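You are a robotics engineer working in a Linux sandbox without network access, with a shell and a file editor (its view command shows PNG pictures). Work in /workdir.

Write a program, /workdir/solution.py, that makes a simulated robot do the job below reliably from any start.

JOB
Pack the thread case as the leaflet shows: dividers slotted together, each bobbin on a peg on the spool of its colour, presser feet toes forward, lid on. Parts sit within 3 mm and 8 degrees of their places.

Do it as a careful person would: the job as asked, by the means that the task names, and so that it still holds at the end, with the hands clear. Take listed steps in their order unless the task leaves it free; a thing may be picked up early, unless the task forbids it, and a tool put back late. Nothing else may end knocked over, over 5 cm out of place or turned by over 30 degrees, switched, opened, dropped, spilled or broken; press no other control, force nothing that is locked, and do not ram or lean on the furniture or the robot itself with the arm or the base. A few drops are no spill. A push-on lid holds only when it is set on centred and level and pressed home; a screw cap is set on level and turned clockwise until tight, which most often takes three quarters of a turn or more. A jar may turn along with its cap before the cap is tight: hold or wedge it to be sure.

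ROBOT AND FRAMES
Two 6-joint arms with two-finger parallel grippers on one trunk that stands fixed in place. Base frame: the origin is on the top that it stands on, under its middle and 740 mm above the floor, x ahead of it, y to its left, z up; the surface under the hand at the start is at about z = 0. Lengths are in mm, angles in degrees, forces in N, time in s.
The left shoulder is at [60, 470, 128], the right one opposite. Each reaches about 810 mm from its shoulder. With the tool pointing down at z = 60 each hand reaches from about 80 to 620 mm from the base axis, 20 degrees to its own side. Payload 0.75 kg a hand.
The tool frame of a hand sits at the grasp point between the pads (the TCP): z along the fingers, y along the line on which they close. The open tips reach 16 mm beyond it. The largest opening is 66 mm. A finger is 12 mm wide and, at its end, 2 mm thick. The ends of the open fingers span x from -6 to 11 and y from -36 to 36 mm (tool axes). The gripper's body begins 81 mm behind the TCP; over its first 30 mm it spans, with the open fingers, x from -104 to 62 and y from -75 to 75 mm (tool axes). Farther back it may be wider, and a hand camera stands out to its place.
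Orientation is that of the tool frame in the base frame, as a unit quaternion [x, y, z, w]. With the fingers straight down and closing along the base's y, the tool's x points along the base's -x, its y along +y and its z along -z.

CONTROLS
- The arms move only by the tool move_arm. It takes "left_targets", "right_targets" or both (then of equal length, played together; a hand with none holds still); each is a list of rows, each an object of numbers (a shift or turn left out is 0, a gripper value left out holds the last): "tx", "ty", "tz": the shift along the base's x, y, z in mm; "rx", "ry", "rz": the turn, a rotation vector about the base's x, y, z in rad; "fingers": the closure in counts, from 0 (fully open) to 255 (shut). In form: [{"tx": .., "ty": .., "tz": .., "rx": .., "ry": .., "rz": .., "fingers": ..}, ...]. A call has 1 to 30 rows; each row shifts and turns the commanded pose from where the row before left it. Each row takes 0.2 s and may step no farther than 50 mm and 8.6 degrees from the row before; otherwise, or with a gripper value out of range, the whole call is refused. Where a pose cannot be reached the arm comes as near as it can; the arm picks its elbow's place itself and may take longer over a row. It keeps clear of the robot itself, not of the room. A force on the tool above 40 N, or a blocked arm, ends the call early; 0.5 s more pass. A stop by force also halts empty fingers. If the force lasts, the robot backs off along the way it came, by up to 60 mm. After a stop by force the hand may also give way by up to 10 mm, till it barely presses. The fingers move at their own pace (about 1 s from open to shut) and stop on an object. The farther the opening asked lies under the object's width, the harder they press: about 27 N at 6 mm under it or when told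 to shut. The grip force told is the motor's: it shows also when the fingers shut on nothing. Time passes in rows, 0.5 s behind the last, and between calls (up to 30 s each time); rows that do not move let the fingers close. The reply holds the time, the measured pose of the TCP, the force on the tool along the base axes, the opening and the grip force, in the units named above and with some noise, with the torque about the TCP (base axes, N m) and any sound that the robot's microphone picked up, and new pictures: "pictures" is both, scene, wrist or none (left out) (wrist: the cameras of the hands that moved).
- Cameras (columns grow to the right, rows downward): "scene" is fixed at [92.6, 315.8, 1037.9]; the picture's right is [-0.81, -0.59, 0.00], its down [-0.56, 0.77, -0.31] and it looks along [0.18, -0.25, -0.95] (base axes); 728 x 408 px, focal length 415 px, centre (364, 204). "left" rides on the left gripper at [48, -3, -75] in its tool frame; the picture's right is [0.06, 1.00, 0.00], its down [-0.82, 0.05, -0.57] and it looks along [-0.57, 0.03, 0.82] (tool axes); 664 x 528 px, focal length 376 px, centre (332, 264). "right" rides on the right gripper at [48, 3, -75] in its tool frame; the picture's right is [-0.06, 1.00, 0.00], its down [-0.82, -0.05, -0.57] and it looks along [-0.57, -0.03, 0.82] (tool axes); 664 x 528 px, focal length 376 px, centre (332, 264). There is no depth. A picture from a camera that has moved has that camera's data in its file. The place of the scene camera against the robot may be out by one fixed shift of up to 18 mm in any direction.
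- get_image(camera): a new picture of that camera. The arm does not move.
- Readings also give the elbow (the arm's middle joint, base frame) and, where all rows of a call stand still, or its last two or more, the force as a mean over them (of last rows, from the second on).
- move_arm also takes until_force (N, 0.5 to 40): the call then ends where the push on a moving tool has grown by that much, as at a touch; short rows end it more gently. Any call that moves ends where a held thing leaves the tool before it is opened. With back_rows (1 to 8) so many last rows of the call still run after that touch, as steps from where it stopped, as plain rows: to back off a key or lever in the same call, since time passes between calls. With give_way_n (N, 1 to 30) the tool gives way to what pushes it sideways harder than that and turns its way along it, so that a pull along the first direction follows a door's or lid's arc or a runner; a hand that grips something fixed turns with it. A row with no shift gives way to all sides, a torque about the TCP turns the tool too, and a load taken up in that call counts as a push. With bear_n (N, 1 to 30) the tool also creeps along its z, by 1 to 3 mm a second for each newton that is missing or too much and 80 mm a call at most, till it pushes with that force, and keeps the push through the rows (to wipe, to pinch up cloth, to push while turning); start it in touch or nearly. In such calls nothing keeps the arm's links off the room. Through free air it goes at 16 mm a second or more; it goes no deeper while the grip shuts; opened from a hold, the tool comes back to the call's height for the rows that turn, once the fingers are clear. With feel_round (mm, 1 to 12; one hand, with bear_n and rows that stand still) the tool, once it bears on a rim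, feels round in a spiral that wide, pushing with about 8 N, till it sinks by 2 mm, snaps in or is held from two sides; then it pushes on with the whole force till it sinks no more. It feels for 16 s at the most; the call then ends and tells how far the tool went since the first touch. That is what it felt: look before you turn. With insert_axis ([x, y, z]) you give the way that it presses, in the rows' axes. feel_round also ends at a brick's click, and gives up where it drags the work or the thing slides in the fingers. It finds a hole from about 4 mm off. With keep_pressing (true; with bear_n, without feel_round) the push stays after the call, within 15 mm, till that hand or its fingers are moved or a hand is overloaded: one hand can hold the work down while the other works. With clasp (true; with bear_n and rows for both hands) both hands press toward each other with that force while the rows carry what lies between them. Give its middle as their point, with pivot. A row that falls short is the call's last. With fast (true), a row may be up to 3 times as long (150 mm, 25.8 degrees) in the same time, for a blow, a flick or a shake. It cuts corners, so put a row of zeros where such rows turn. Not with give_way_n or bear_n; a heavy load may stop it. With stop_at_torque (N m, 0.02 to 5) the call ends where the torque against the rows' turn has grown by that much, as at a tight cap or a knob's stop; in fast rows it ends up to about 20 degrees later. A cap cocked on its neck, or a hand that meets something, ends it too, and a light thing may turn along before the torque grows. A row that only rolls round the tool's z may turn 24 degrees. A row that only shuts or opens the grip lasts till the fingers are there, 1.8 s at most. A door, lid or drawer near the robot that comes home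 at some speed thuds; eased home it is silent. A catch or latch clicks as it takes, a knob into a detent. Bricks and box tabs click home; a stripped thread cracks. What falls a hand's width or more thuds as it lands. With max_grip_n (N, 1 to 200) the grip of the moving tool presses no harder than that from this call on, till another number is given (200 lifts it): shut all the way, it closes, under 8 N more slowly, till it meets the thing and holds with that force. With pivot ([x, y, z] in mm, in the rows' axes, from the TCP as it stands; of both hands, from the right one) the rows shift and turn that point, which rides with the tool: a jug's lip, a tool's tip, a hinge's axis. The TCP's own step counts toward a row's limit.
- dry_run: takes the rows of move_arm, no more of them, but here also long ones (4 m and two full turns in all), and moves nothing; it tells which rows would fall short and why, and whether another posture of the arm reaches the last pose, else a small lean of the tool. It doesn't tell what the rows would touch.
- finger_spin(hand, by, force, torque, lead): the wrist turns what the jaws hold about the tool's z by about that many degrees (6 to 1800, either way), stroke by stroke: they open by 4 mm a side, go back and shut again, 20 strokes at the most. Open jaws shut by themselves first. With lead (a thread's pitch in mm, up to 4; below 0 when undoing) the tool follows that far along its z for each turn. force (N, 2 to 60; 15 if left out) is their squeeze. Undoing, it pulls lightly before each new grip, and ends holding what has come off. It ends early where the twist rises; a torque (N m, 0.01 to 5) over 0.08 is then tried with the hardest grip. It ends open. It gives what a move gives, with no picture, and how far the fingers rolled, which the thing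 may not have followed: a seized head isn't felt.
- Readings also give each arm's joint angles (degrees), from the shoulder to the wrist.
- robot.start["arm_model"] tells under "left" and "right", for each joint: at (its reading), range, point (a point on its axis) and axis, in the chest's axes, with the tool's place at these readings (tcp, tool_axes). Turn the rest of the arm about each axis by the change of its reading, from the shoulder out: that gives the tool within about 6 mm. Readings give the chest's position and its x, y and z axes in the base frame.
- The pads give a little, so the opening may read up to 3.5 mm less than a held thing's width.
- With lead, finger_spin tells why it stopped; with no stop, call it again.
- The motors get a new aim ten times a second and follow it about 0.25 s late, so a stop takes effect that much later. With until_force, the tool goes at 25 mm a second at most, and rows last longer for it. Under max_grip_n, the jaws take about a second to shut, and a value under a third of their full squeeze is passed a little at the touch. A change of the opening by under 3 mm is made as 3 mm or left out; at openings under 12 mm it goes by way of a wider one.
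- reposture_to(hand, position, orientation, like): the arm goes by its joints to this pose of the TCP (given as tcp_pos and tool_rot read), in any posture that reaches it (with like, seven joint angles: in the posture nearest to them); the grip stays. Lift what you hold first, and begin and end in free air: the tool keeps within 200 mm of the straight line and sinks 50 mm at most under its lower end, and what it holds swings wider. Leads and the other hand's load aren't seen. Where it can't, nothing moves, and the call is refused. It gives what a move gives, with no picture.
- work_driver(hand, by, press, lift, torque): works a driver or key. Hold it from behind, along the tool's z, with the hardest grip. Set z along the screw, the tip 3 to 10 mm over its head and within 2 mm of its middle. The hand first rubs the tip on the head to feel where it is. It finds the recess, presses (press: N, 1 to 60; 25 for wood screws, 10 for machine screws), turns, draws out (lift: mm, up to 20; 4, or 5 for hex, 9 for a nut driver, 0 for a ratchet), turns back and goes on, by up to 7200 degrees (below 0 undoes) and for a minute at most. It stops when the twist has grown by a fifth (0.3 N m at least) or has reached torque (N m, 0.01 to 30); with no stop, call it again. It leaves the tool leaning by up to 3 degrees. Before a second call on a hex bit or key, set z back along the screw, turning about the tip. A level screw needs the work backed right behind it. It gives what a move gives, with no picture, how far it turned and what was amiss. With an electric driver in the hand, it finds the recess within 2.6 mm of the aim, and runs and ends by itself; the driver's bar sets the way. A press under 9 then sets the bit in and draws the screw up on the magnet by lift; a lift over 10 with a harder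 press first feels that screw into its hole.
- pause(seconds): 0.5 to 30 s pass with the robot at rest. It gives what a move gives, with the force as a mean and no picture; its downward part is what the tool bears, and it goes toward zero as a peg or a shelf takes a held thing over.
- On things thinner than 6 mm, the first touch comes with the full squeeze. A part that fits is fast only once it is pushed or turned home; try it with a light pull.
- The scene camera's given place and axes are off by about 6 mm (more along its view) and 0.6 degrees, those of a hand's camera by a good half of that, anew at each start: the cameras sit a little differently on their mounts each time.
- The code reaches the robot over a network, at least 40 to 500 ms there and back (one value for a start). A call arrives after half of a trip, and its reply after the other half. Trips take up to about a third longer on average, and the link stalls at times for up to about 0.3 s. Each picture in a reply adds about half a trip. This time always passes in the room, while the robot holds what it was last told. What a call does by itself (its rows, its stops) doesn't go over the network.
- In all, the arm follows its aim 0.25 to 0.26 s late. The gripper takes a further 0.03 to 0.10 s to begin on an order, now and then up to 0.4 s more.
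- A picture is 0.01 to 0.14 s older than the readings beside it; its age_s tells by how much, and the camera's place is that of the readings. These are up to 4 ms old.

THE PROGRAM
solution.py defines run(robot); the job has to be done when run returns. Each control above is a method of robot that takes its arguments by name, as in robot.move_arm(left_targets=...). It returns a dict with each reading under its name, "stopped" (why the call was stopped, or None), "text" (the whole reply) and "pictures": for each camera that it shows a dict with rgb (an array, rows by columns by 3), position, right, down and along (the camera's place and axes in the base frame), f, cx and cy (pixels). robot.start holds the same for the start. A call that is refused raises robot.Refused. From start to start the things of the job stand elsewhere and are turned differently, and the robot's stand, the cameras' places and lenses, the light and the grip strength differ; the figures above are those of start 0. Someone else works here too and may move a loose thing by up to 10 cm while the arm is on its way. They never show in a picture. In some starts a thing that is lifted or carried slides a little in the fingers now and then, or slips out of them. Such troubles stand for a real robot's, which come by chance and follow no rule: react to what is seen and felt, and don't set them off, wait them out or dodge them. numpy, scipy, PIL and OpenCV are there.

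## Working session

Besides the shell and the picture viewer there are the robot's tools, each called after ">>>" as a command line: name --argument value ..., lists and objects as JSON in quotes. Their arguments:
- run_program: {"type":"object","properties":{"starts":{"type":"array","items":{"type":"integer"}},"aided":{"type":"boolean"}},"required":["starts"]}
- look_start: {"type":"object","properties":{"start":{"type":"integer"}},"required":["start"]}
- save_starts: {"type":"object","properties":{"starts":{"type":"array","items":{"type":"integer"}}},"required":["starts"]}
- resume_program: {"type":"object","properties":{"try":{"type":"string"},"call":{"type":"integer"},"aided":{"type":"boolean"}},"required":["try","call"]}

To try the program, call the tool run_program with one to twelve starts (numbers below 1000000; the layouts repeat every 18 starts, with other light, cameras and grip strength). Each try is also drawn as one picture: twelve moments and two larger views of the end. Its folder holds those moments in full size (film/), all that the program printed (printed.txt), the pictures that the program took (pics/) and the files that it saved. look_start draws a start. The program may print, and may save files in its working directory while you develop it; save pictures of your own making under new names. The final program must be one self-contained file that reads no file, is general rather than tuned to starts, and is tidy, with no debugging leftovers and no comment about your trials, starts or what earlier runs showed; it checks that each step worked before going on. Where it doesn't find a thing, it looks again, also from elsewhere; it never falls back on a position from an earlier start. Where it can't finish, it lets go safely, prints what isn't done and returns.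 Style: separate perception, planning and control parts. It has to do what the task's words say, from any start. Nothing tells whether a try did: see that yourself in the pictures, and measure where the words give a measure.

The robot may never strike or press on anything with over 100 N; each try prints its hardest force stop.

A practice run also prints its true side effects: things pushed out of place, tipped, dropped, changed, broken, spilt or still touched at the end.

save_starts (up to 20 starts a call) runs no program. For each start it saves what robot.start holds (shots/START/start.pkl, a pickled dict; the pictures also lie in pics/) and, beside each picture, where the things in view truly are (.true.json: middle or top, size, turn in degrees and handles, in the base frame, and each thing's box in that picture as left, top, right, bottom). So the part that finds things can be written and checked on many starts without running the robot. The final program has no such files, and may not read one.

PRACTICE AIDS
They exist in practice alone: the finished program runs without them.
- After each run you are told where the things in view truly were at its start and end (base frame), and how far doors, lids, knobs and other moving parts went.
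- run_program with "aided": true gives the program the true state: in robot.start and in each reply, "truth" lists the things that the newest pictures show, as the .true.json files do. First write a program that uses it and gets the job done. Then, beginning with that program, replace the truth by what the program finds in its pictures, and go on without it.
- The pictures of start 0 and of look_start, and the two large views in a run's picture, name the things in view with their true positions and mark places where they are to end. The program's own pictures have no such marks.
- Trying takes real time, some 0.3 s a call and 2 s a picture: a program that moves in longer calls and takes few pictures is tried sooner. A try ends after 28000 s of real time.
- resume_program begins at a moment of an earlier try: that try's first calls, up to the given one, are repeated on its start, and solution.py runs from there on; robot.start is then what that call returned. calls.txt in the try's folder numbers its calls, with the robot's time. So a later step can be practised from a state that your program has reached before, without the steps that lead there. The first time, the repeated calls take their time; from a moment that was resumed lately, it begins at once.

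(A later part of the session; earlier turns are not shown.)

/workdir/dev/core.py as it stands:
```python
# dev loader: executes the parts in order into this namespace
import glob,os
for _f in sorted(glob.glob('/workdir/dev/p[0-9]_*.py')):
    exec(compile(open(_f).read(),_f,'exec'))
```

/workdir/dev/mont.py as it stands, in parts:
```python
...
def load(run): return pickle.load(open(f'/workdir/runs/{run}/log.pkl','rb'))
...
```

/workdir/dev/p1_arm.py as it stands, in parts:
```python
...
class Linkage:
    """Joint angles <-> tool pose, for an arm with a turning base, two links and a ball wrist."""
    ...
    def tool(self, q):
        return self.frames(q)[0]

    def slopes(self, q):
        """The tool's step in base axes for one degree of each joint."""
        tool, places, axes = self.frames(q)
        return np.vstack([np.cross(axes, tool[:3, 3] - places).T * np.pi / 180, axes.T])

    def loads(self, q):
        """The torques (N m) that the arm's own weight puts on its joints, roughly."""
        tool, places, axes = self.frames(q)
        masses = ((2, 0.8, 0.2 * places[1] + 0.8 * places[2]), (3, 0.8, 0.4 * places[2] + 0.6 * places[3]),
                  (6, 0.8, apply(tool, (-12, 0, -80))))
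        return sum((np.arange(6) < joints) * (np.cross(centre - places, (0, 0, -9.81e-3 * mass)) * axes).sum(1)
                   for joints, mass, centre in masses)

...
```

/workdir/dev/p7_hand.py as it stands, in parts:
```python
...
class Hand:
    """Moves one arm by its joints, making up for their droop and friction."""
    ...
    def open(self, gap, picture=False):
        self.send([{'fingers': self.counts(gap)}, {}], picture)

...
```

>>> run_program --starts '[1,3,5,6,7,10,11,13,14,16]' --aided true

```text
start 1: the program ran to its end; ended at 88 s after 43 calls; force stops 0; side effects: none; picture: runs/008_start1/film.png
truly, at the start (base frame, mm): thread case middle [210.0, -29.0, 15.0], turned 2.0 degrees; long divider middle [518.0, 230.0, 22.0], turned -90.0 degrees; short divider middle [438.0, 230.0, 22.0], turned -90.0 degrees; short divider middle [478.0, 230.0, 22.0], turned -90.0 degrees; red spool middle [432.0, 358.0, 29.0], turned -46.0 degrees; bobbin peg middle [380.0, 136.0, 19.0], turned -13.0 degrees; red bobbin middle [150.0, 103.0, 30.0], turned -100.0 degrees; teal spool middle [419.0, 57.0, 29.0], turned 124.0 degrees; bobbin peg middle [275.0, -253.0, 19.0], turned 5.0 degrees; teal bobbin middle [170.0, 218.0, 30.0], turned -100.0 degrees; purple spool middle [325.0, 194.0, 29.0], turned 161.0 degrees; bobbin peg middle [498.0, 102.0, 19.0], turned -11.0 degrees; purple bobbin middle [160.0, 160.0, 30.0], turned -100.0 degrees; foot block middle [341.0, -227.0, 19.0], turned 176.0 degrees; gold presser foot middle [199.0, -253.0, 19.0], turned 107.0 degrees; white presser foot middle [299.0, -351.0, 19.0], turned 162.0 degrees
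truly, at the end (base frame, mm): thread case middle [210.0, -29.0, 15.0], turned 2.0 degrees; long divider middle [518.0, 230.0, 22.0], turned -90.0 degrees; short divider middle [438.0, 230.0, 22.0], turned -90.0 degrees; short divider middle [478.0, 230.0, 22.0], turned -90.0 degrees; red spool middle [432.0, 358.0, 29.0], turned -46.0 degrees; bobbin peg middle [380.0, 136.0, 19.0], turned -13.0 degrees; red bobbin middle [150.0, 103.0, 30.0], turned -100.0 degrees; teal spool middle [419.0, 57.0, 29.0], turned 124.0 degrees; bobbin peg middle [275.0, -253.0, 19.0], turned 5.0 degrees; teal bobbin middle [170.0, 218.0, 30.0], turned -100.0 degrees; purple spool middle [325.0, 194.0, 29.0], turned 161.0 degrees; bobbin peg middle [498.0, 102.0, 19.0], turned -11.0 degrees; purple bobbin middle [160.0, 160.0, 30.0], turned -100.0 degrees; foot block middle [341.0, -227.0, 19.0], turned 176.0 degrees; gold presser foot middle [199.0, -253.0, 19.0], turned 107.0 degrees; white presser foot middle [299.0, -351.0, 19.0], turned 162.0 degrees

start 3: the program ran to its end; ended at 88 s after 43 calls; force stops 0; side effects: none; picture: runs/008_start3/film.png
truly, at the start (base frame, mm): thread case middle [376.0, 26.0, 15.0], turned 89.0 degrees; long divider middle [518.0, 330.0, 22.0], turned -90.0 degrees; short divider middle [438.0, 330.0, 22.0], turned -90.0 degrees; short divider middle [478.0, 330.0, 22.0], turned -90.0 degrees; red spool middle [470.0, 450.0, 29.0], turned 65.0 degrees; bobbin peg middle [255.0, 165.0, 19.0], turned -120.0 degrees; red bobbin middle [174.0, 191.0, 30.0], turned -65.0 degrees; teal spool middle [329.0, 271.0, 29.0], turned -123.0 degrees; bobbin peg middle [496.0, 61.0, 29.0], turned -94.0 degrees; teal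 bobbin middle [125.0, 296.0, 30.0], turned -65.0 degrees; purple spool middle [369.0, 424.0, 29.0], turned 79.0 degrees; bobbin peg middle [506.0, 187.0, 19.0], turned -152.0 degrees; purple bobbin middle [149.0, 243.0, 30.0], turned -65.0 degrees; foot block middle [44.0, -164.0, 19.0], turned -165.0 degrees; gold presser foot middle [253.0, -111.0, 19.0], turned 173.0 degrees; white presser foot middle [260.0, 63.0, 19.0], turned 148.0 degrees
truly, at the end (base frame, mm): thread case middle [376.0, 26.0, 15.0], turned 89.0 degrees; long divider middle [518.0, 330.0, 22.0], turned -90.0 degrees; short divider middle [438.0, 330.0, 22.0], turned -90.0 degrees; short divider middle [478.0, 330.0, 22.0], turned -90.0 degrees; red spool middle [470.0, 450.0, 29.0], turned 65.0 degrees; bobbin peg middle [255.0, 165.0, 19.0], turned -120.0 degrees; red bobbin middle [174.0, 191.0, 30.0], turned -65.0 degrees; teal spool middle [329.0, 271.0, 29.0], turned -123.0 degrees; bobbin peg middle [496.0, 61.0, 29.0], turned -94.0 degrees; teal bobbin middle [125.0, 296.0, 30.0], turned -65.0 degrees; purple spool middle [369.0, 424.0, 29.0], turned 79.0 degrees; bobbin peg middle [506.0, 187.0, 19.0], turned -152.0 degrees; purple bobbin middle [149.0, 243.0, 30.0], turned -65.0 degrees; foot block middle [44.0, -164.0, 19.0], turned -165.0 degrees; gold presser foot middle [253.0, -111.0, 19.0], turned 173.0 degrees; white presser foot middle [260.0, 63.0, 19.0], turned 148.0 degrees

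start 5: the program crashed; ended at 5 s after 4 calls; force stops 0; side effects: none; picture: runs/008_start5/film.png
truly, at the start (base frame, mm): thread case middle [343.0, 54.0, 15.0], turned 89.0 degrees; long divider middle [447.0, 426.0, 22.0], turned -78.0 degrees; short divider middle [368.0, 409.0, 22.0], turned -78.0 degrees; short divider middle [408.0, 418.0, 22.0], turned -78.0 degrees; red spool middle [138.0, 174.0, 29.0], turned -67.0 degrees; bobbin peg middle [447.0, 130.0, 10.0], turned 50.0 degrees; red bobbin middle [268.0, 308.0, 30.0], turned -95.0 degrees; teal spool middle [361.0, 218.0, 29.0], turned -105.0 degrees; bobbin peg middle [239.0, 50.0, 19.0], turned -71.0 degrees; teal bobbin middle [279.0, 424.0, 30.0], turned -95.0 degrees; purple spool middle [458.0, 234.0, 29.0], turned -20.0 degrees; bobbin peg middle [450.0, -31.0, 19.0], turned -10.0 degrees; purple bobbin middle [273.0, 366.0, 30.0], turned -95.0 degrees; foot block middle [100.0, -187.0, 19.0], turned -144.0 degrees; gold presser foot middle [256.0, -168.0, 19.0], turned -179.0 degrees; white presser foot middle [199.0, -185.0, 19.0], turned 94.0 degrees
truly, at the end (base frame, mm): thread case middle [343.0, 54.0, 15.0], turned 89.0 degrees; long divider middle [447.0, 426.0, 22.0], turned -78.0 degrees; short divider middle [368.0, 409.0, 22.0], turned -78.0 degrees; short divider middle [408.0, 418.0, 22.0], turned -78.0 degrees; red spool middle [138.0, 174.0, 29.0], turned -67.0 degrees; bobbin peg middle [447.0, 130.0, 10.0], turned 50.0 degrees; red bobbin middle [268.0, 308.0, 30.0], turned -95.0 degrees; teal spool middle [361.0, 218.0, 29.0], turned -105.0 degrees; bobbin peg middle [239.0, 50.0, 19.0], turned -71.0 degrees; teal bobbin middle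 [279.0, 424.0, 30.0], turned -95.0 degrees; purple spool middle [458.0, 234.0, 29.0], turned -20.0 degrees; bobbin peg middle [450.0, -31.0, 19.0], turned -10.0 degrees; purple bobbin middle [273.0, 366.0, 30.0], turned -95.0 degrees; foot block middle [100.0, -187.0, 19.0], turned -144.0 degrees; gold presser foot middle [256.0, -168.0, 19.0], turned -179.0 degrees; white presser foot middle [199.0, -185.0, 19.0], turned 94.0 degrees
Traceback (most recent call last):
  File "solution.py", line 841, in run
    go(h,raised(h.tool.pose,40)); park(h)
    ~~^^^^^^^^^^^^^^^^^^^^^^^^^^
  File "solution.py", line 835, in go
    h.follow([q],picture=pic); MV.append((h.side,q0,q,h.aim.copy(),h.tool.q.copy()))
    ~~~~~~~~^^^^^^^^^^^^^^^^^
  File "solution.py", line 781, in follow
    for count in itertools.count(max(1, int(np.abs(q - last).max() / 9))):
                                        ~~~^^^^^^^^^^^^^^^^^^^^^^^^^^^^
ValueError: cannot convert float NaN to integer

start 6: the program ran to its end; ended at 85 s after 43 calls; force stops 0; side effects: none; picture: runs/008_start6/film.png
truly, at the start (base frame, mm): thread case middle [330.0, -3.0, 15.0], turned -89.0 degrees; long divider middle [484.0, 234.0, 22.0], turned -103.0 degrees; short divider middle [406.0, 252.0, 22.0], turned -103.0 degrees; short divider middle [445.0, 243.0, 22.0], turned -103.0 degrees; red spool middle [634.0, 256.0, 29.0], turned -45.0 degrees; bobbin peg middle [521.0, 99.0, 19.0], turned -124.0 degrees; red bobbin middle [276.0, 195.0, 30.0], turned -78.0 degrees; teal spool middle [45.0, 197.0, 29.0], turned -89.0 degrees; bobbin peg middle [181.0, 38.0, 19.0], turned -58.0 degrees; teal bobbin middle [252.0, 309.0, 30.0], turned -78.0 degrees; purple spool middle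 [103.0, 26.0, 29.0], turned 146.0 degrees; bobbin peg middle [318.0, -280.0, 19.0], turned 117.0 degrees; purple bobbin middle [264.0, 252.0, 30.0], turned -78.0 degrees; foot block middle [389.0, -236.0, 19.0], turned -90.0 degrees; gold presser foot middle [213.0, -111.0, 19.0], turned 114.0 degrees; white presser foot middle [147.0, -48.0, 19.0], turned -62.0 degrees
truly, at the end (base frame, mm): thread case middle [330.0, -3.0, 15.0], turned -89.0 degrees; long divider middle [484.0, 234.0, 22.0], turned -103.0 degrees; short divider middle [406.0, 252.0, 22.0], turned -103.0 degrees; short divider middle [445.0, 243.0, 22.0], turned -103.0 degrees; red spool middle [634.0, 256.0, 29.0], turned -45.0 degrees; bobbin peg middle [521.0, 99.0, 19.0], turned -124.0 degrees; red bobbin middle [276.0, 195.0, 30.0], turned -78.0 degrees; teal spool middle [45.0, 197.0, 29.0], turned -89.0 degrees; bobbin peg middle [181.0, 38.0, 19.0], turned -58.0 degrees; teal bobbin middle [252.0, 309.0, 30.0], turned -78.0 degrees; purple spool middle [103.0, 26.0, 29.0], turned 146.0 degrees; bobbin peg middle [318.0, -280.0, 19.0], turned 117.0 degrees; purple bobbin middle [264.0, 252.0, 30.0], turned -78.0 degrees; foot block middle [389.0, -236.0, 19.0], turned -90.0 degrees; gold presser foot middle [213.0, -111.0, 19.0], turned 114.0 degrees; white presser foot middle [147.0, -48.0, 19.0], turned -62.0 degrees

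start 7: the program crashed; ended at 6 s after 4 calls; force stops 0; side effects: none; picture: runs/008_start7/film.png
truly, at the start (base frame, mm): thread case middle [302.0, 35.0, 15.0], turned 180.0 degrees; long divider middle [471.0, 375.0, 22.0], turned -94.0 degrees; short divider middle [391.0, 380.0, 22.0], turned -94.0 degrees; short divider middle [431.0, 378.0, 22.0], turned -94.0 degrees; red spool middle [395.0, 253.0, 29.0], turned -85.0 degrees; bobbin peg middle [489.0, -106.0, 19.0], turned 76.0 degrees; red bobbin middle [303.0, 264.0, 30.0], turned -68.0 degrees; teal spool middle [297.0, 180.0, 29.0], turned 42.0 degrees; bobbin peg middle [633.0, 311.0, 19.0], turned -44.0 degrees; teal bobbin middle [260.0, 372.0, 30.0], turned -68.0 degrees; purple spool middle [275.0, 499.0, 29.0], turned -106.0 degrees; bobbin peg middle [420.0, 150.0, 19.0], turned 4.0 degrees; purple bobbin middle [282.0, 318.0, 30.0], turned -68.0 degrees; foot block middle [329.0, -103.0, 19.0], turned 174.0 degrees; gold presser foot middle [414.0, -116.0, 19.0], turned 1.0 degrees; white presser foot middle [203.0, -180.0, 19.0], turned -172.0 degrees
truly, at the end (base frame, mm): thread case middle [302.0, 35.0, 15.0], turned 180.0 degrees; long divider middle [471.0, 375.0, 22.0], turned -94.0 degrees; short divider middle [391.0, 380.0, 22.0], turned -94.0 degrees; short divider middle [431.0, 378.0, 22.0], turned -94.0 degrees; red spool middle [395.0, 253.0, 29.0], turned -85.0 degrees; bobbin peg middle [489.0, -106.0, 19.0], turned 76.0 degrees; red bobbin middle [303.0, 264.0, 30.0], turned -68.0 degrees; teal spool middle [297.0, 180.0, 29.0], turned 42.0 degrees; bobbin peg middle [633.0, 311.0, 19.0], turned -44.0 degrees; teal bobbin middle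 [260.0, 372.0, 30.0], turned -68.0 degrees; purple spool middle [275.0, 499.0, 29.0], turned -106.0 degrees; bobbin peg middle [420.0, 150.0, 19.0], turned 4.0 degrees; purple bobbin middle [282.0, 318.0, 30.0], turned -68.0 degrees; foot block middle [329.0, -103.0, 19.0], turned 174.0 degrees; gold presser foot middle [414.0, -116.0, 19.0], turned 1.0 degrees; white presser foot middle [203.0, -180.0, 19.0], turned -172.0 degrees
Traceback (most recent call last):
  File "solution.py", line 841, in run
    go(h,raised(h.tool.pose,40)); park(h)
    ~~^^^^^^^^^^^^^^^^^^^^^^^^^^
  File "solution.py", line 835, in go
    h.follow([q],picture=pic); MV.append((h.side,q0,q,h.aim.copy(),h.tool.q.copy()))
    ~~~~~~~~^^^^^^^^^^^^^^^^^
  File "solution.py", line 781, in follow
    for count in itertools.count(max(1, int(np.abs(q - last).max() / 9))):
                                        ~~~^^^^^^^^^^^^^^^^^^^^^^^^^^^^
ValueError: cannot convert float NaN to integer

start 10: the program ran to its end; ended at 103 s after 43 calls; force stops 0; side effects: none; picture: runs/008_start10/film.png
truly, at the start (base frame, mm): thread case middle [238.0, -37.0, 15.0], turned 62.0 degrees; long divider middle [507.0, 231.0, 22.0], turned -89.0 degrees; short divider middle [427.0, 229.0, 22.0], turned -89.0 degrees; short divider middle [467.0, 230.0, 22.0], turned -89.0 degrees; red spool middle [455.0, 339.0, 29.0], turned -13.0 degrees; bobbin peg middle [693.0, 205.0, 19.0], turned -127.0 degrees; red bobbin middle [260.0, 144.0, 30.0], turned -91.0 degrees; teal spool middle [277.0, 382.0, 29.0], turned 17.0 degrees; bobbin peg middle [454.0, 75.0, 19.0], turned -90.0 degrees; teal bobbin middle [262.0, 260.0, 30.0], turned -91.0 degrees; purple spool middle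 [164.0, 194.0, 29.0], turned 74.0 degrees; bobbin peg middle [378.0, 205.0, 19.0], turned -4.0 degrees; purple bobbin middle [261.0, 202.0, 30.0], turned -91.0 degrees; foot block middle [230.0, -403.0, 19.0], turned -15.0 degrees; white presser foot middle [341.0, -365.0, 19.0], turned 68.0 degrees; black presser foot middle [311.0, -252.0, 19.0], turned -174.0 degrees
truly, at the end (base frame, mm): thread case middle [238.0, -37.0, 15.0], turned 62.0 degrees; long divider middle [507.0, 231.0, 22.0], turned -89.0 degrees; short divider middle [427.0, 229.0, 22.0], turned -89.0 degrees; short divider middle [467.0, 230.0, 22.0], turned -89.0 degrees; red spool middle [455.0, 339.0, 29.0], turned -13.0 degrees; bobbin peg middle [693.0, 205.0, 19.0], turned -127.0 degrees; red bobbin middle [260.0, 144.0, 30.0], turned -91.0 degrees; teal spool middle [277.0, 382.0, 29.0], turned 17.0 degrees; bobbin peg middle [454.0, 75.0, 19.0], turned -90.0 degrees; teal bobbin middle [262.0, 260.0, 30.0], turned -91.0 degrees; purple spool middle [164.0, 194.0, 29.0], turned 74.0 degrees; bobbin peg middle [378.0, 205.0, 19.0], turned -4.0 degrees; purple bobbin middle [261.0, 202.0, 30.0], turned -91.0 degrees; foot block middle [230.0, -403.0, 19.0], turned -15.0 degrees; gold presser foot middle [559.0, -305.0, 19.0], turned -151.0 degrees; white presser foot middle [341.0, -365.0, 19.0], turned 68.0 degrees

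start 11: the program ran to its end; ended at 91 s after 43 calls; force stops 0; side effects: none; picture: runs/008_start11/film.png
truly, at the start (base frame, mm): thread case middle [235.0, -126.0, 15.0], turned -7.0 degrees; long divider middle [436.0, 226.0, 22.0], turned -96.0 degrees; short divider middle [356.0, 234.0, 22.0], turned -96.0 degrees; short divider middle [396.0, 230.0, 22.0], turned -96.0 degrees; red spool middle [444.0, 379.0, 29.0], turned -137.0 degrees; bobbin peg middle [266.0, 249.0, 19.0], turned -168.0 degrees; red bobbin middle [203.0, 143.0, 30.0], turned -72.0 degrees; teal spool middle [211.0, 15.0, 29.0], turned -171.0 degrees; bobbin peg middle [297.0, 44.0, 19.0], turned 119.0 degrees; teal bobbin middle [168.0, 253.0, 30.0], turned -72.0 degrees; purple spool middle [362.0, 28.0, 29.0], turned -30.0 degrees; bobbin peg middle [427.0, 67.0, 19.0], turned 137.0 degrees; purple bobbin middle [185.0, 198.0, 30.0], turned -72.0 degrees; foot block middle [229.0, -343.0, 19.0], turned 98.0 degrees; gold presser foot middle [200.0, -443.0, 19.0], turned 113.0 degrees; white presser foot middle [127.0, -270.0, 19.0], turned 106.0 degrees
truly, at the end (base frame, mm): thread case middle [235.0, -126.0, 15.0], turned -7.0 degrees; long divider middle [436.0, 226.0, 22.0], turned -96.0 degrees; short divider middle [356.0, 234.0, 22.0], turned -96.0 degrees; short divider middle [396.0, 230.0, 22.0], turned -96.0 degrees; red spool middle [444.0, 379.0, 29.0], turned -137.0 degrees; bobbin peg middle [266.0, 249.0, 19.0], turned -168.0 degrees; red bobbin middle [203.0, 143.0, 30.0], turned -72.0 degrees; teal spool middle [211.0, 15.0, 29.0], turned -171.0 degrees; bobbin peg middle [297.0, 44.0, 19.0], turned 119.0 degrees; teal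 bobbin middle [168.0, 253.0, 30.0], turned -72.0 degrees; purple spool middle [362.0, 28.0, 29.0], turned -30.0 degrees; bobbin peg middle [427.0, 67.0, 19.0], turned 137.0 degrees; purple bobbin middle [185.0, 198.0, 30.0], turned -72.0 degrees; foot block middle [229.0, -343.0, 19.0], turned 98.0 degrees; gold presser foot middle [200.0, -443.0, 19.0], turned 113.0 degrees; black presser foot middle [290.0, -425.0, 19.0], turned -62.0 degrees

start 13: the program ran to its end; ended at 89 s after 43 calls; force stops 0; side effects: none; picture: runs/008_start13/film.png
truly, at the start (base frame, mm): thread case middle [276.0, 51.0, 15.0], turned -29.0 degrees; long divider middle [455.0, 338.0, 22.0], turned -119.0 degrees; short divider middle [385.0, 377.0, 22.0], turned -119.0 degrees; short divider middle [420.0, 358.0, 22.0], turned -119.0 degrees; red spool middle [486.0, 200.0, 29.0], turned -64.0 degrees; bobbin peg middle [419.0, 127.0, 10.0], turned -90.0 degrees; red bobbin middle [292.0, 233.0, 30.0], turned -87.0 degrees; teal spool middle [585.0, 360.0, 29.0], turned -177.0 degrees; bobbin peg middle [387.0, -94.0, 19.0], turned 143.0 degrees; teal bobbin middle [285.0, 348.0, 30.0], turned -87.0 degrees; purple spool middle [99.0, 322.0, 29.0], turned -116.0 degrees; bobbin peg middle [442.0, -70.0, 19.0], turned -141.0 degrees; purple bobbin middle [288.0, 290.0, 30.0], turned -87.0 degrees; foot block middle [174.0, -301.0, 19.0], turned -119.0 degrees; gold presser foot middle [198.0, -147.0, 19.0], turned -110.0 degrees; white presser foot middle [358.0, -146.0, 19.0], turned -83.0 degrees
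truly, at the end (base frame, mm): thread case middle [276.0, 51.0, 15.0], turned -29.0 degrees; long divider middle [455.0, 338.0, 22.0], turned -119.0 degrees; short divider middle [385.0, 377.0, 22.0], turned -119.0 degrees; short divider middle [420.0, 358.0, 22.0], turned -119.0 degrees; red spool middle [486.0, 200.0, 29.0], turned -64.0 degrees; bobbin peg middle [419.0, 127.0, 10.0], turned -90.0 degrees; red bobbin middle [292.0, 233.0, 30.0], turned -87.0 degrees; teal spool middle [585.0, 360.0, 29.0], turned -177.0 degrees; bobbin peg middle [387.0, -94.0, 19.0], turned 143.0 degrees; teal bobbin middle [285.0, 348.0, 30.0], turned -87.0 degrees; purple spool middle [99.0, 322.0, 29.0], turned -116.0 degrees; bobbin peg middle [442.0, -70.0, 19.0], turned -141.0 degrees; purple bobbin middle [288.0, 290.0, 30.0], turned -87.0 degrees; foot block middle [174.0, -301.0, 19.0], turned -119.0 degrees; gold presser foot middle [198.0, -147.0, 19.0], turned -110.0 degrees; white presser foot middle [358.0, -146.0, 19.0], turned -83.0 degrees

start 14: the program crashed; ended at 5 s after 4 calls; force stops 0; side effects: none; picture: runs/008_start14/film.png
truly, at the start (base frame, mm): thread case middle [264.0, 16.0, 15.0], turned 2.0 degrees; long divider middle [517.0, 321.0, 22.0], turned -91.0 degrees; short divider middle [437.0, 322.0, 22.0], turned -91.0 degrees; short divider middle [477.0, 322.0, 22.0], turned -91.0 degrees; red spool middle [312.0, 505.0, 29.0], turned -23.0 degrees; bobbin peg middle [67.0, 131.0, 19.0], turned 69.0 degrees; red bobbin middle [346.0, 247.0, 30.0], turned -76.0 degrees; teal spool middle [460.0, 158.0, 29.0], turned -144.0 degrees; bobbin peg middle [413.0, 64.0, 10.0], turned 83.0 degrees; teal bobbin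 middle [318.0, 360.0, 30.0], turned -76.0 degrees; purple spool middle [402.0, 495.0, 29.0], turned 50.0 degrees; bobbin peg middle [195.0, 143.0, 19.0], turned 151.0 degrees; purple bobbin middle [332.0, 303.0, 30.0], turned -76.0 degrees; foot block middle [256.0, -338.0, 19.0], turned 110.0 degrees; gold presser foot middle [154.0, -378.0, 19.0], turned -91.0 degrees; white presser foot middle [167.0, -243.0, 19.0], turned -47.0 degrees
truly, at the end (base frame, mm): thread case middle [264.0, 16.0, 15.0], turned 2.0 degrees; long divider middle [517.0, 321.0, 22.0], turned -91.0 degrees; short divider middle [437.0, 322.0, 22.0], turned -91.0 degrees; short divider middle [477.0, 322.0, 22.0], turned -91.0 degrees; red spool middle [312.0, 505.0, 29.0], turned -23.0 degrees; bobbin peg middle [67.0, 131.0, 19.0], turned 69.0 degrees; red bobbin middle [346.0, 247.0, 30.0], turned -76.0 degrees; teal spool middle [460.0, 158.0, 29.0], turned -144.0 degrees; bobbin peg middle [413.0, 64.0, 10.0], turned 83.0 degrees; teal bobbin middle [318.0, 360.0, 30.0], turned -76.0 degrees; purple spool middle [402.0, 495.0, 29.0], turned 50.0 degrees; bobbin peg middle [195.0, 143.0, 19.0], turned 151.0 degrees; purple bobbin middle [332.0, 303.0, 30.0], turned -76.0 degrees; foot block middle [256.0, -338.0, 19.0], turned 110.0 degrees; gold presser foot middle [154.0, -378.0, 19.0], turned -91.0 degrees; white presser foot middle [167.0, -243.0, 19.0], turned -47.0 degrees
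Traceback (most recent call last):
  File "solution.py", line 841, in run
    go(h,raised(h.tool.pose,40)); park(h)
    ~~^^^^^^^^^^^^^^^^^^^^^^^^^^
  File "solution.py", line 835, in go
    h.follow([q],picture=pic); MV.append((h.side,q0,q,h.aim.copy(),h.tool.q.copy()))
    ~~~~~~~~^^^^^^^^^^^^^^^^^
  File "solution.py", line 781, in follow
    for count in itertools.count(max(1, int(np.abs(q - last).max() / 9))):
                                        ~~~^^^^^^^^^^^^^^^^^^^^^^^^^^^^
ValueError: cannot convert float NaN to integer

start 16: the program crashed; ended at 5 s after 4 calls; force stops 0; side effects: none; picture: runs/008_start16/film.png
truly, at the start (base frame, mm): thread case middle [308.0, 84.0, 15.0], turned -79.0 degrees; long divider middle [525.0, 344.0, 22.0], turned -93.0 degrees; short divider middle [445.0, 349.0, 22.0], turned -93.0 degrees; short divider middle [485.0, 346.0, 22.0], turned -93.0 degrees; red spool middle [262.0, 507.0, 29.0], turned 32.0 degrees; bobbin peg middle [151.0, 109.0, 19.0], turned -156.0 degrees; red bobbin middle [220.0, 268.0, 30.0], turned -101.0 degrees; teal spool middle [380.0, 255.0, 29.0], turned -175.0 degrees; bobbin peg middle [274.0, -168.0, 19.0], turned -82.0 degrees; teal bobbin middle [241.0, 382.0, 30.0], turned -101.0 degrees; purple spool middle [64.0, 218.0, 29.0], turned -6.0 degrees; bobbin peg middle [221.0, -127.0, 19.0], turned 76.0 degrees; purple bobbin middle [231.0, 325.0, 30.0], turned -101.0 degrees; foot block middle [204.0, -224.0, 19.0], turned -92.0 degrees; gold presser foot middle [281.0, -322.0, 19.0], turned 162.0 degrees; white presser foot middle [227.0, -327.0, 19.0], turned -31.0 degrees
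truly, at the end (base frame, mm): thread case middle [308.0, 84.0, 15.0], turned -79.0 degrees; long divider middle [525.0, 344.0, 22.0], turned -93.0 degrees; short divider middle [445.0, 349.0, 22.0], turned -93.0 degrees; short divider middle [485.0, 346.0, 22.0], turned -93.0 degrees; red spool middle [262.0, 507.0, 29.0], turned 32.0 degrees; bobbin peg middle [151.0, 109.0, 19.0], turned -156.0 degrees; red bobbin middle [220.0, 268.0, 30.0], turned -101.0 degrees; teal spool middle [380.0, 255.0, 29.0], turned -175.0 degrees; bobbin peg middle [274.0, -168.0, 19.0], turned -82.0 degrees; teal bobbin middle [241.0, 382.0, 30.0], turned -101.0 degrees; purple spool middle [64.0, 218.0, 29.0], turned -6.0 degrees; bobbin peg middle [221.0, -127.0, 19.0], turned 76.0 degrees; purple bobbin middle [231.0, 325.0, 30.0], turned -101.0 degrees; foot block middle [204.0, -224.0, 19.0], turned -92.0 degrees; gold presser foot middle [281.0, -322.0, 19.0], turned 162.0 degrees; white presser foot middle [227.0, -327.0, 19.0], turned -31.0 degrees
Traceback (most recent call last):
  File "solution.py", line 841, in run
    go(h,raised(h.tool.pose,40)); park(h)
    ~~^^^^^^^^^^^^^^^^^^^^^^^^^^
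  File "solution.py", line 835, in go
    h.follow([q],picture=pic); MV.append((h.side,q0,q,h.aim.copy(),h.tool.q.copy()))
    ~~~~~~~~^^^^^^^^^^^^^^^^^
  File "solution.py", line 781, in follow
    for count in itertools.count(max(1, int(np.abs(q - last).max() / 9))):
                                        ~~~^^^^^^^^^^^^^^^^^^^^^^^^^^^^
ValueError: cannot convert float NaN to integer
```

```bash
ls /workdir/runs; du -sh /workdir/runs; df -h /workdir | tail -1
```

```text
002_start1
003_start0
004_start0
005_start0
006_start0
006_start4
007_start0
008_start1
008_start10
008_start11
008_start13
008_start14
008_start16
008_start3
008_start5
008_start6
008_start7
605M	/workdir/runs
/dev/vda        252G  3.6G   78G   5% /
```

```bash
cd /workdir/dev && cat > /tmp/m3.py <<'E'
import sys,glob; sys.path.insert(0,'/workdir/dev')
from core import *
import pickle
np.set_printoptions(suppress=True,linewidth=200,precision=2)
D=[]
for f in sorted(glob.glob('/workdir/runs/00[78]*/log.pkl')):
    st,LOG,MV=pickle.load(open(f,'rb'))
    for side in ('left','right'):
        link=Linkage(st,side); M=[m for m in MV if m[0]==side]
        D.append([(q0,q,aim,qm,link.loads(q)) for _,q0,q,aim,qm in M])
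for j in range(6):
    out=[]
    for big in (True,False):
        X=[];Y=[];G=[]
        for g,M in enumerate(D):
            for q0,q,aim,qm,ld in M:
                d=q[j]-q0[j]
                if (abs(d)>4 if big else .3<abs(d)<4):
                    s=np.sign(d); X.append([1,ld[j],-s,-s*abs(ld[j]),q[j]/100]); Y.append(qm[j]-aim[j]); G.append(g)
        X=np.array(X);Y=np.array(Y);G=np.array(G)
        if len(Y)<10: continue
        k=[0,2] if j==0 else [0,1,2,3] if j==1 else [0,1,2]
        c=np.linalg.lstsq(X[:,k],Y,rcond=None)[0]; r=Y-X[:,k]@c
        per=np.array([r[G==g].mean() for g in np.unique(G)]); r2=r-np.array([r[G==g].mean() for g in G])
        pl=np.array([-(r2[G==g]*X[G==g,2]).mean() for g in np.unique(G)])
        print('j',j+1,'big' if big else 'small',len(Y),c,'res %.2f within %.2f per-arm sd %.2f play sd %.2f'%(r.std(),r2.std(),per.std(),pl.std()),'load',X[:,1].min().round(1),X[:,1].max().round(1))
E
python /tmp/m3.py
```

```text
j 1 big 126 [-0.    0.27] res 0.29 within 0.27 per-arm sd 0.10 play sd 0.11 load 0.0 0.0
j 1 small 58 [-0.04  0.27] res 0.17 within 0.14 per-arm sd 0.09 play sd 0.06 load 0.0 0.0
j 2 big 132 [0.12 0.13 0.21 0.06] res 0.30 within 0.28 per-arm sd 0.10 play sd 0.13 load 2.0 8.8
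j 2 small 103 [0.12 0.14 0.23 0.06] res 0.29 within 0.25 per-arm sd 0.15 play sd 0.07 load 2.2 8.8
j 3 big 144 [0.23 0.09 0.55] res 0.50 within 0.47 per-arm sd 0.19 play sd 0.22 load 3.3 4.2
j 3 small 115 [-0.06  0.15  0.49] res 0.51 within 0.46 per-arm sd 0.21 play sd 0.18 load 3.6 4.2
j 4 big 42 [ 0.28 -1.55  0.23] res 0.15 within 0.13 per-arm sd 0.08 play sd 0.09 load 0.1 0.2
j 4 small 32 [-0.1   1.76  0.11] res 0.10 within 0.07 per-arm sd 0.08 play sd 0.03 load -0.1 0.1
j 5 big 133 [0.04 0.29 0.13] res 0.34 within 0.30 per-arm sd 0.17 play sd 0.07 load -0.0 0.4
j 5 small 111 [0.05 0.4  0.1 ] res 0.32 within 0.30 per-arm sd 0.10 play sd 0.13 load -0.0 0.4
j 6 big 149 [-0.08  0.    0.33] res 0.28 within 0.26 per-arm sd 0.11 play sd 0.09 load -0.0 0.0
j 6 small 35 [-0.06  0.    0.26] res 0.22 within 0.18 per-arm sd 0.13 play sd 0.12 load -0.0 0.0
```

```bash
cd /workdir/dev && cat > /tmp/m3.py <<'E'
import sys,glob; sys.path.insert(0,'/workdir/dev')
from core import *
import pickle
np.set_printoptions(suppress=True,linewidth=200,precision=2)
R=[]
for f in sorted(glob.glob('/workdir/runs/00[78]*/log.pkl')):
    st,LOG,MV=pickle.load(open(f,'rb'))
    for side in ('left','right'):
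        link=Linkage(st,side); M=[m for m in MV if m[0]==side]; out=[]
        for _,q0,q,aim,qm in M:
            lead=np.clip((q-q0)/.12,-1,1); play=Hand.PLAY+Hand.PLAY_BY_LOAD*abs(link.loads(q))
            out.append(np.r_[qm-aim+lead*play,q,link.loads(q)[1:3],link.tool(qm)[:3,3]-link.tool(q)[:3,3]])
        R.append(out)
R=np.array(R)
for k in range(2,20): print(k,'droop',R[::2,k,:6].mean(0),'sd',R[::2,k,:6].std(0),'q',R[::2,k,6:14].mean(0).round(0),'rms',np.sqrt((R[:,k,14:]**2).mean(0)).round(1))
E
python /tmp/m3.py
```

```text
2 droop [-0.29  0.26  0.82  0.05 -0.01 -0.32] sd [0.34 0.29 0.34 0.14 0.15 0.3 ] q [ 83. -23.  94.  -0. 109.  83.   2.   4.] rms [1.8 2.1 1.8]
3 droop [-0.18  0.66  0.58  0.08  0.02 -0.12] sd [0.31 0.32 0.61 0.1  0.27 0.26] q [ 49. -10.  82.  -0. 108.  49.   4.   4.] rms [1.8 2.1 2. ]
4 droop [-0.27  0.97  0.72  0.05  0.07 -0.06] sd [0.12 0.26 0.38 0.14 0.22 0.18] q [ 32.  18.  45.  -0. 116.  32.   7.   3.] rms [2.3 2.  3.7]
5 droop [-0.13  1.17  0.45  0.11  0.03 -0.16] sd [0.13 0.39 0.48 0.16 0.4  0.18] q [ 31.  20.  44.  -9. 100.  28.   7.   4.] rms [1.3 1.8 1.8]
6 droop [ 0.2   1.44  0.18  0.05  0.31 -0.  ] sd [0.08 0.21 0.27 0.17 0.28 0.22] q [52. 22. 69. -4. 70. 13.  8.  4.] rms [3.4 3.  2.4]
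7 droop [-0.15  1.36  0.29  0.1   0.32 -0.26] sd [0.16 0.2  0.38 0.18 0.26 0.16] q [52. 22. 69. -4. 70. 13.  8.  4.] rms [2.2 2.2 1.8]
8 droop [-0.02  1.29  0.45 -0.01  0.18  0.02] sd [0.09 0.18 0.44 0.14 0.42 0.1 ] q [52. 22. 71. -4. 67. 13.  8.  4.] rms [1.2 1.3 1.7]
9 droop [ 0.08  1.35  0.55  0.1   0.18 -0.1 ] sd [0.08 0.28 0.38 0.14 0.22 0.09] q [63. 38. 45. -0. 98. 93.  9.  4.] rms [1.6 0.8 3. ]
10 droop [ 0.02  1.29  0.63  0.06 -0.01 -0.02] sd [0.12 0.29 0.42 0.08 0.21 0.08] q [63. 38. 45. -0. 98. 93.  9.  4.] rms [1. 1. 2.]
11 droop [ 0.05  1.22  0.54 -0.01  0.01  0.02] sd [0.13 0.23 0.38 0.08 0.25 0.15] q [63. 37. 49. -0. 94. 93.  9.  4.] rms [0.7 1.2 2.4]
12 droop [0.03 0.6  0.42 0.   0.1  0.18] sd [0.16 0.15 0.26 0.07 0.15 0.27] q [ 61. -12. 115.   0.  78. -59.   4.   4.] rms [1.8 1.8 4.5]
13 droop [ 0.09  0.55  0.54 -0.04 -0.02  0.16] sd [0.19 0.07 0.19 0.11 0.12 0.22] q [ 61. -12. 115.   0.  78. -59.   4.   4.] rms [1.2 0.9 1.1]
14 droop [-0.01  0.56  0.49  0.04 -0.02 -0.  ] sd [0.18 0.15 0.2  0.1  0.13 0.2 ] q [ 61. -12. 117.   0.  75. -59.   4.   4.] rms [0.8 0.8 0.8]
15 droop [ 0.01  0.81  0.63  0.01  0.15 -0.2 ] sd [0.1  0.09 0.14 0.14 0.17 0.21] q [23. -2. 99. -0. 82. 93.  5.  4.] rms [1.3 1.2 2.5]
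16 droop [ 0.02  0.78  0.55  0.05  0.06 -0.01] sd [0.11 0.08 0.15 0.07 0.14 0.22] q [23. -2. 99. -0. 82. 93.  5.  4.] rms [0.7 1.  0.9]
17 droop [ 0.05  0.84  0.35  0.05  0.   -0.02] sd [0.1  0.14 0.22 0.11 0.17 0.11] q [ 23.  -1. 102.  -0.  80.  93.   5.   4.] rms [1.5 0.9 0.9]
18 droop [-0.08  0.5   0.6   0.03  0.13 -0.16] sd [0.19 0.11 0.21 0.18 0.18 0.29] q [ 16. -19. 100.  -0.  99.  16.   3.   4.] rms [2.1 1.2 1.6]
19 droop [ 0.05  0.4   0.44 -0.04  0.25 -0.09] sd [0.42 0.31 0.13 0.11 0.35 0.53] q [-25. -27. 106.   0. 101.  -0.   2.   4.] rms [2.1 1.7 1.9]
```

```bash
cd /workdir/dev && cat > /tmp/m3.py <<'E'
import sys,glob; sys.path.insert(0,'/workdir/dev')
from core import *
import pickle
np.set_printoptions(suppress=True,linewidth=200,precision=2)
A=[];N=[]
def feats(link,q,lead):
    ld=link.loads(q); T=link.tool(q); Ji=np.linalg.inv(link.slopes(q))
    return np.hstack([np.eye(6),np.diag(ld),-np.diag(lead),-np.diag(lead*abs(ld)),Ji[:,:3],Ji[:,3:]@T[:3,:3]])
m0=np.r_[0,.1,.2,0,.05,0, 0,.135,.09,.4,.35,0, .27,.21,.5,.17,.12,.3, 0,.06,0,0,0,0, np.zeros(6)]
sd=np.r_[.05,.15,.2,.1,.15,.1, 0,.04,.03,.3,.3,0, .1,.1,.2,.08,.08,.12, 0,.02,0,0,0,0, 2,2,2,.2,.2,.2]
res=[]
for f in sorted(glob.glob('/workdir/runs/00[78]*/log.pkl')):
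    st,LOG,MV=pickle.load(open(f,'rb'))
    for side in ('left','right'):
        link=Linkage(st,side); M=[m for m in MV if m[0]==side]; th=m0.copy(); P=np.diag(sd**2); out=[]
        for _,q0,q,aim,qm in M:
            lead=np.clip((q-q0)/.12,-1,1); F=feats(link,q,lead); r=qm-aim-F@th
            Rn=np.diag(np.where(abs(q-q0)>.2,.1,.3)**2+np.where(abs(q-q0)>8,.1,0)**2)
            K=P@F.T@np.linalg.inv(F@P@F.T+Rn); th=th+K@r; P=P-K@F@P
            out.append(np.r_[r*(abs(q-q0)>.2),(link.slopes(q)@(r*(abs(q-q0)>.2)))[:3]])
        res.append(out); print(f[14:26],side[0],'droop',th[:6],'play',th[12:18],'off',th[24:]); A.append(th)
res=np.array(res); print(np.array(A).mean(0))
for k in range(6,18): print(k,np.sqrt((res[:,k]**2).mean(0)))
E
python /tmp/m3.py
```

```text
007_start0/l l droop [ 0.06  0.07  0.39  0.   -0.15 -0.01] play [0.29 0.21 0.49 0.12 0.05 0.23] off [0.46 0.21 1.17 0.01 0.02 0.05]
007_start0/l r droop [-0.06  0.24  0.24  0.   -0.06 -0.01] play [0.27 0.13 0.56 0.08 0.16 0.24] off [-0.26  0.51  0.99  0.09 -0.02 -0.05]
008_start1/l l droop [ 0.01 -0.02  0.21 -0.04  0.08  0.03] play [0.35 0.3  0.43 0.16 0.12 0.36] off [ 0.66  0.27 -0.12  0.07  0.03 -0.13]
008_start1/l r droop [ 0.1   0.05  0.41 -0.09 -0.13  0.01] play [0.3  0.07 0.49 0.1  0.08 0.29] off [ 1.2  -0.11  0.3  -0.01  0.07  0.02]
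008_start10/ l droop [ 0.15  0.1   0.39  0.01 -0.1   0.02] play [0.3  0.23 0.5  0.12 0.25 0.36] off [ 0.86  0.82  0.1  -0.1   0.2  -0.1 ]
008_start10/ r droop [ 0.04  0.17 -0.13 -0.19  0.4   0.01] play [0.3  0.19 0.58 0.11 0.09 0.37] off [-0.09 -0.55 -1.33 -0.25  0.1   0.03]
008_start11/ l droop [-0.1  -0.26 -0.02 -0.03  0.55 -0.06] play [ 0.24  0.41  0.57  0.12 -0.04  0.12] off [ 0.53 -1.48 -2.71  0.11  0.01  0.24]
008_start11/ r droop [-0.19  0.54 -0.21  0.08  0.32 -0.05] play [0.06 0.39 0.65 0.11 0.15 0.14] off [-1.16  0.62 -1.74  0.11 -0.07 -0.19]
008_start13/ l droop [ 0.06 -0.1   0.03 -0.06  0.38  0.01] play [ 0.34  0.08  0.38  0.07 -0.03  0.26] off [ 0.73 -0.07 -2.12  0.06  0.28 -0.04]
008_start13/ r droop [ 0.12 -0.15  0.18 -0.09  0.21  0.03] play [ 0.34 -0.04  0.56  0.11  0.12  0.2 ] off [ 0.66 -1.21 -1.34 -0.11  0.15  0.11]
008_start3/l l droop [-0.01  0.2   0.16  0.03  0.06 -0.01] play [0.4  0.2  0.5  0.12 0.13 0.39] off [-0.26 -0.08 -0.57 -0.08 -0.03  0.04]
008_start3/l r droop [-0.02 -0.07  0.64 -0.05 -0.42 -0.  ] play [0.11 0.01 0.36 0.16 0.12 0.21] off [ 0.44  1.13  2.27  0.    0.11 -0.02]
008_start6/l l droop [-0.05 -0.05  0.03 -0.02  0.18 -0.02] play [0.15 0.26 0.49 0.13 0.12 0.19] off [-0.16  0.2  -0.8  -0.05  0.08  0.07]
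008_start6/l r droop [ 0.05  0.09  0.37 -0.02 -0.08 -0.  ] play [0.26 0.23 0.44 0.06 0.08 0.43] off [ 0.25  0.06  1.12 -0.02 -0.06 -0.  ]
[ 0.01  0.06  0.19 -0.03  0.09 -0.    0.    0.14  0.09  0.43  0.19  0.    0.27  0.19  0.5   0.11  0.1   0.27  0.    0.07  0.    0.    0.    0.    0.28  0.02 -0.34 -0.01  0.06  0.  ]
6 [0.26 0.46 0.7  0.23 0.38 0.29 2.06 2.49 2.62]
7 [0.14 0.16 0.31 0.17 0.12 0.22 1.14 1.06 2.04]
8 [0.14 0.08 0.37 0.09 0.24 0.22 1.15 1.12 2.39]
9 [0.14 0.31 0.66 0.21 0.57 0.16 1.19 0.75 1.18]
10 [0.13 0.21 0.62 0.1  0.39 0.1  1.29 1.12 2.05]
11 [0.   0.25 0.49 0.03 0.34 0.05 0.5  0.93 2.61]
12 [0.22 0.24 0.35 0.13 0.29 0.33 1.49 0.93 1.26]
13 [0.14 0.13 0.23 0.11 0.21 0.17 0.69 0.75 1.1 ]
14 [0.19 0.22 0.29 0.06 0.2  0.15 0.79 1.13 0.94]
15 [0.2  0.22 0.32 0.12 0.27 0.32 1.05 1.21 0.68]
16 [0.17 0.14 0.12 0.09 0.18 0.2  0.9  0.85 0.94]
17 [0.13 0.2  0.23 0.02 0.24 0.12 0.9  0.79 1.17]
```

```bash
cd /workdir/dev && cat > /tmp/m4.py <<'E'
import sys,glob; sys.path.insert(0,'/workdir/dev')
from core import *
import pickle
np.set_printoptions(suppress=True,linewidth=200,precision=2)
for f in sorted(glob.glob('/workdir/runs/008*/log.pkl'))[1:4]:
    st,LOG,MV=pickle.load(open(f,'rb'))
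    for side in ('left',):
        link=Linkage(st,side); M=[m for m in MV if m[0]==side]
        for k in range(6,15):
            _,q0,q,aim,qm=M[k]; print(k,'want',q-q0,'daim',aim-M[k-1][3],'got',qm-q0,'q-aim',qm-aim,(link.tool(qm)-link.tool(q))[:3,3].round(1)) if k%3 else print(k,'q-aim',qm-aim)
E
python /tmp/m4.py; sed -n 1,12p /workdir/runs/008_start10/calls.txt | cut -c1-200
```

```text
6 q-aim [-0.15  0.36 -0.24  0.08  0.95 -0.01]
7 want [-0.37  0.3  -0.01 -0.19 -0.58  0.26] daim [-0.97  0.25 -0.44 -0.5  -0.5   0.78] got [-0.42  0.2   0.12 -0.61 -0.88  0.5 ] q-aim [ 0.4   0.31  0.32 -0.03  0.57 -0.3 ] [1.7 0.8 0.5]
8 want [ 0.05  0.23  2.53  0.34 -2.49 -0.01] daim [ 0.53  0.21  3.05  0.62 -2.53 -0.26] got [ 0.03  0.17  2.54  0.48 -2.33  0.  ] q-aim [-0.09  0.26 -0.19 -0.17  0.77 -0.04] [-0.6  0.4  0.3]
9 q-aim [-0.21 -0.01  1.58 -0.01 -0.28 -0.44]
10 want [-0.05  0.22 -0.99 -0.18  0.77  0.11] daim [-0.5   0.19 -0.84 -0.49  0.66  0.07] got [-0.02  0.32 -1.04 -0.21  0.69  0.08] q-aim [ 0.27  0.12  1.37  0.27 -0.25 -0.43] [ 0.1 -0.5 -0.6]
11 want [-0.03 -0.61  3.85  0.03 -3.2   0.03] daim [ 0.05 -2.23  4.62  0.24 -3.47 -0.16] got [ 0.05 -0.25  3.31  0.03 -2.91  0.02] q-aim [ 0.27  2.1   0.07  0.07  0.31 -0.25] [-0.3 -1.  -0.6]
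12 q-aim [0.31 0.79 0.57 0.1  0.14 0.64]
13 want [ 0.17  0.89 -0.42  0.01  0.12 -0.53] daim [ 0.8   1.66 -1.14  0.02  0.36 -0.45] got [ 0.42  0.92 -0.57 -0.05  0.02 -0.38] q-aim [-0.07  0.05  1.14  0.03 -0.2   0.71] [-0.4 -1.4  0.6]
14 want [-0.25  0.66  2.41  0.06 -2.85 -0.15] daim [-0.88  0.67  3.17  0.09 -3.13 -0.13] got [-0.45  0.42  2.51  0.15 -2.92 -0.91] q-aim [ 0.36 -0.2   0.48  0.09  0.01 -0.07] [0.4 0.6 0.7]
6 q-aim [-0.21  0.88 -0.64  0.05  0.52  0.15]
7 want [-0.22 -1.11  1.49 -0.37 -0.68 -0.13] daim [-0.85 -2.44  1.27 -0.66 -0.58 -0.11] got [-0.54 -0.94  1.14 -0.42 -0.44 -0.29] q-aim [ 0.09  2.39 -0.76  0.29  0.65 -0.03] [2.8 1.6 0.4]
8 want [ 0.32 -0.04  3.01 -0.04 -3.02  0.39] daim [ 0.93  0.49  2.96  0.08 -2.99  0.93] got [ 0.52 -0.11  3.53  0.11 -3.26  0.79] q-aim [-0.32  1.79 -0.19  0.32  0.38 -0.16] [-2.5 -0.5 -2.4]
9 q-aim [-0.09  0.97  0.25 -0.21  0.28 -0.24]
10 want [-0.26 -0.21  0.26  0.23 -0.12  0.02] daim [-0.88 -1.8   1.    0.19 -0.36 -0.23] got [-0.26 -0.19  0.15  0.34 -0.36  0.  ] q-aim [ 0.54  2.58 -0.6  -0.06  0.28 -0.01] [ 0.1 -1.2  0.5]
11 want [-0.01 -0.53  3.9  -0.11 -3.04  0.01] daim [ 0.3  -0.52  3.89 -0.43 -3.08  0.  ] got [-0.02 -0.75  4.17 -0.32 -3.05  0.18] q-aim [ 0.22  2.36 -0.32  0.05  0.3   0.17] [0.3 1.2 0.7]
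12 q-aim [ 0.3   1.26 -0.21 -0.11  0.29  0.21]
13 want [ 0.23  0.77 -0.14 -0.13  0.02  0.16] daim [ 0.86  1.56 -0.9  -0.45  0.17  0.7 ] got [ 0.04  0.5  -0.02 -0.09 -0.12  0.01] q-aim [-0.52  0.21  0.67  0.26 -0.   -0.48] [0.6 0.6 0.7]
14 want [ 0.19  0.96  2.15 -0.05 -2.82  0.16] daim [ 0.17  0.92  2.94  0.07 -3.06  0.13] got [ 0.02  1.08  2.03 -0.04 -2.76  0.11] q-aim [-0.66  0.36 -0.25  0.15  0.29 -0.5 ] [ 1.  0. -0.]
6 q-aim [-0.2   1.   -0.43 -0.18  0.49  0.3 ]
7 want [-0.3  -0.35  0.29  0.23 -0.12 -0.22] daim [-0.92 -1.8   0.24  0.2  -0.1  -0.19] got [-0.74 -0.73  0.31  0.62 -0.13 -0.79] q-aim [-0.02  2.07 -0.36  0.25  0.47 -0.31] [1.8 2.2 3.3]
8 want [ 0.43  0.51  2.64 -0.47 -2.78  0.8 ] daim [ 1.03  1.96  2.64 -0.76 -2.78  1.27] got [ 0.65  0.57  2.4  -0.82 -2.38  1.2 ] q-aim [-0.39  0.68 -0.6   0.18  0.86 -0.38] [-0.9 -0.3  0.6]
9 q-aim [-0.28  0.66  0.81 -0.02  0.28 -0.35]
10 want [-0.14 -0.06 -0.59 -0.09  0.27 -0.09] daim [-0.78 -1.25 -0.5  -0.37  0.23 -0.57] got [-0.26  0.   -0.21 -0.08 -0.11 -0.  ] q-aim [ 0.24  1.91  1.1   0.27 -0.06  0.21] [ 1.1  0.2 -2.5]
11 want [ 0.11 -0.57  3.41 -0.01 -2.9  -0.09] daim [ 0.74 -0.97  4.25  0.11 -3.22 -0.06] got [ 0.1  -1.22  4.17 -0.22 -3.61 -0.21] q-aim [-0.41  1.67  1.02 -0.07 -0.45  0.05] [0.7 0.6 2. ]
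12 q-aim [ 0.61  1.21 -0.16 -0.15  0.26  0.72]
13 want [-0.37  0.2   1.06  0.06 -0.6  -0.55] daim [-0.31  1.08  0.9  -0.03 -0.51 -0.47] got [-0.44 -0.06  1.21  0.06 -0.73 -0.71] q-aim [ 0.49  0.07  0.15 -0.06  0.03  0.47] [0.1 0.5 0.5]
14 want [ 0.07  0.95  2.12  0.   -2.83  0.16] daim [ 0.58  0.92  2.14 -0.08 -2.85  0.7 ] got [-0.03  0.98  2.11 -0.02 -2.98 -0.  ] q-aim [-0.13  0.13  0.12 -0.01 -0.1  -0.23] [ 0.8 -0.2 -0.1]
1 1.0 s reposture_to
2 2.5 s move_arm
3 6.0 s move_arm
4 7.2 s reposture_to
5 8.6 s move_arm
6 12.9 s move_arm
7 13.4 s get_image
8 16.9 s move_arm
9 19.3 s move_arm
10 21.5 s move_arm
11 23.4 s move_arm
12 26.2 s move_arm
```

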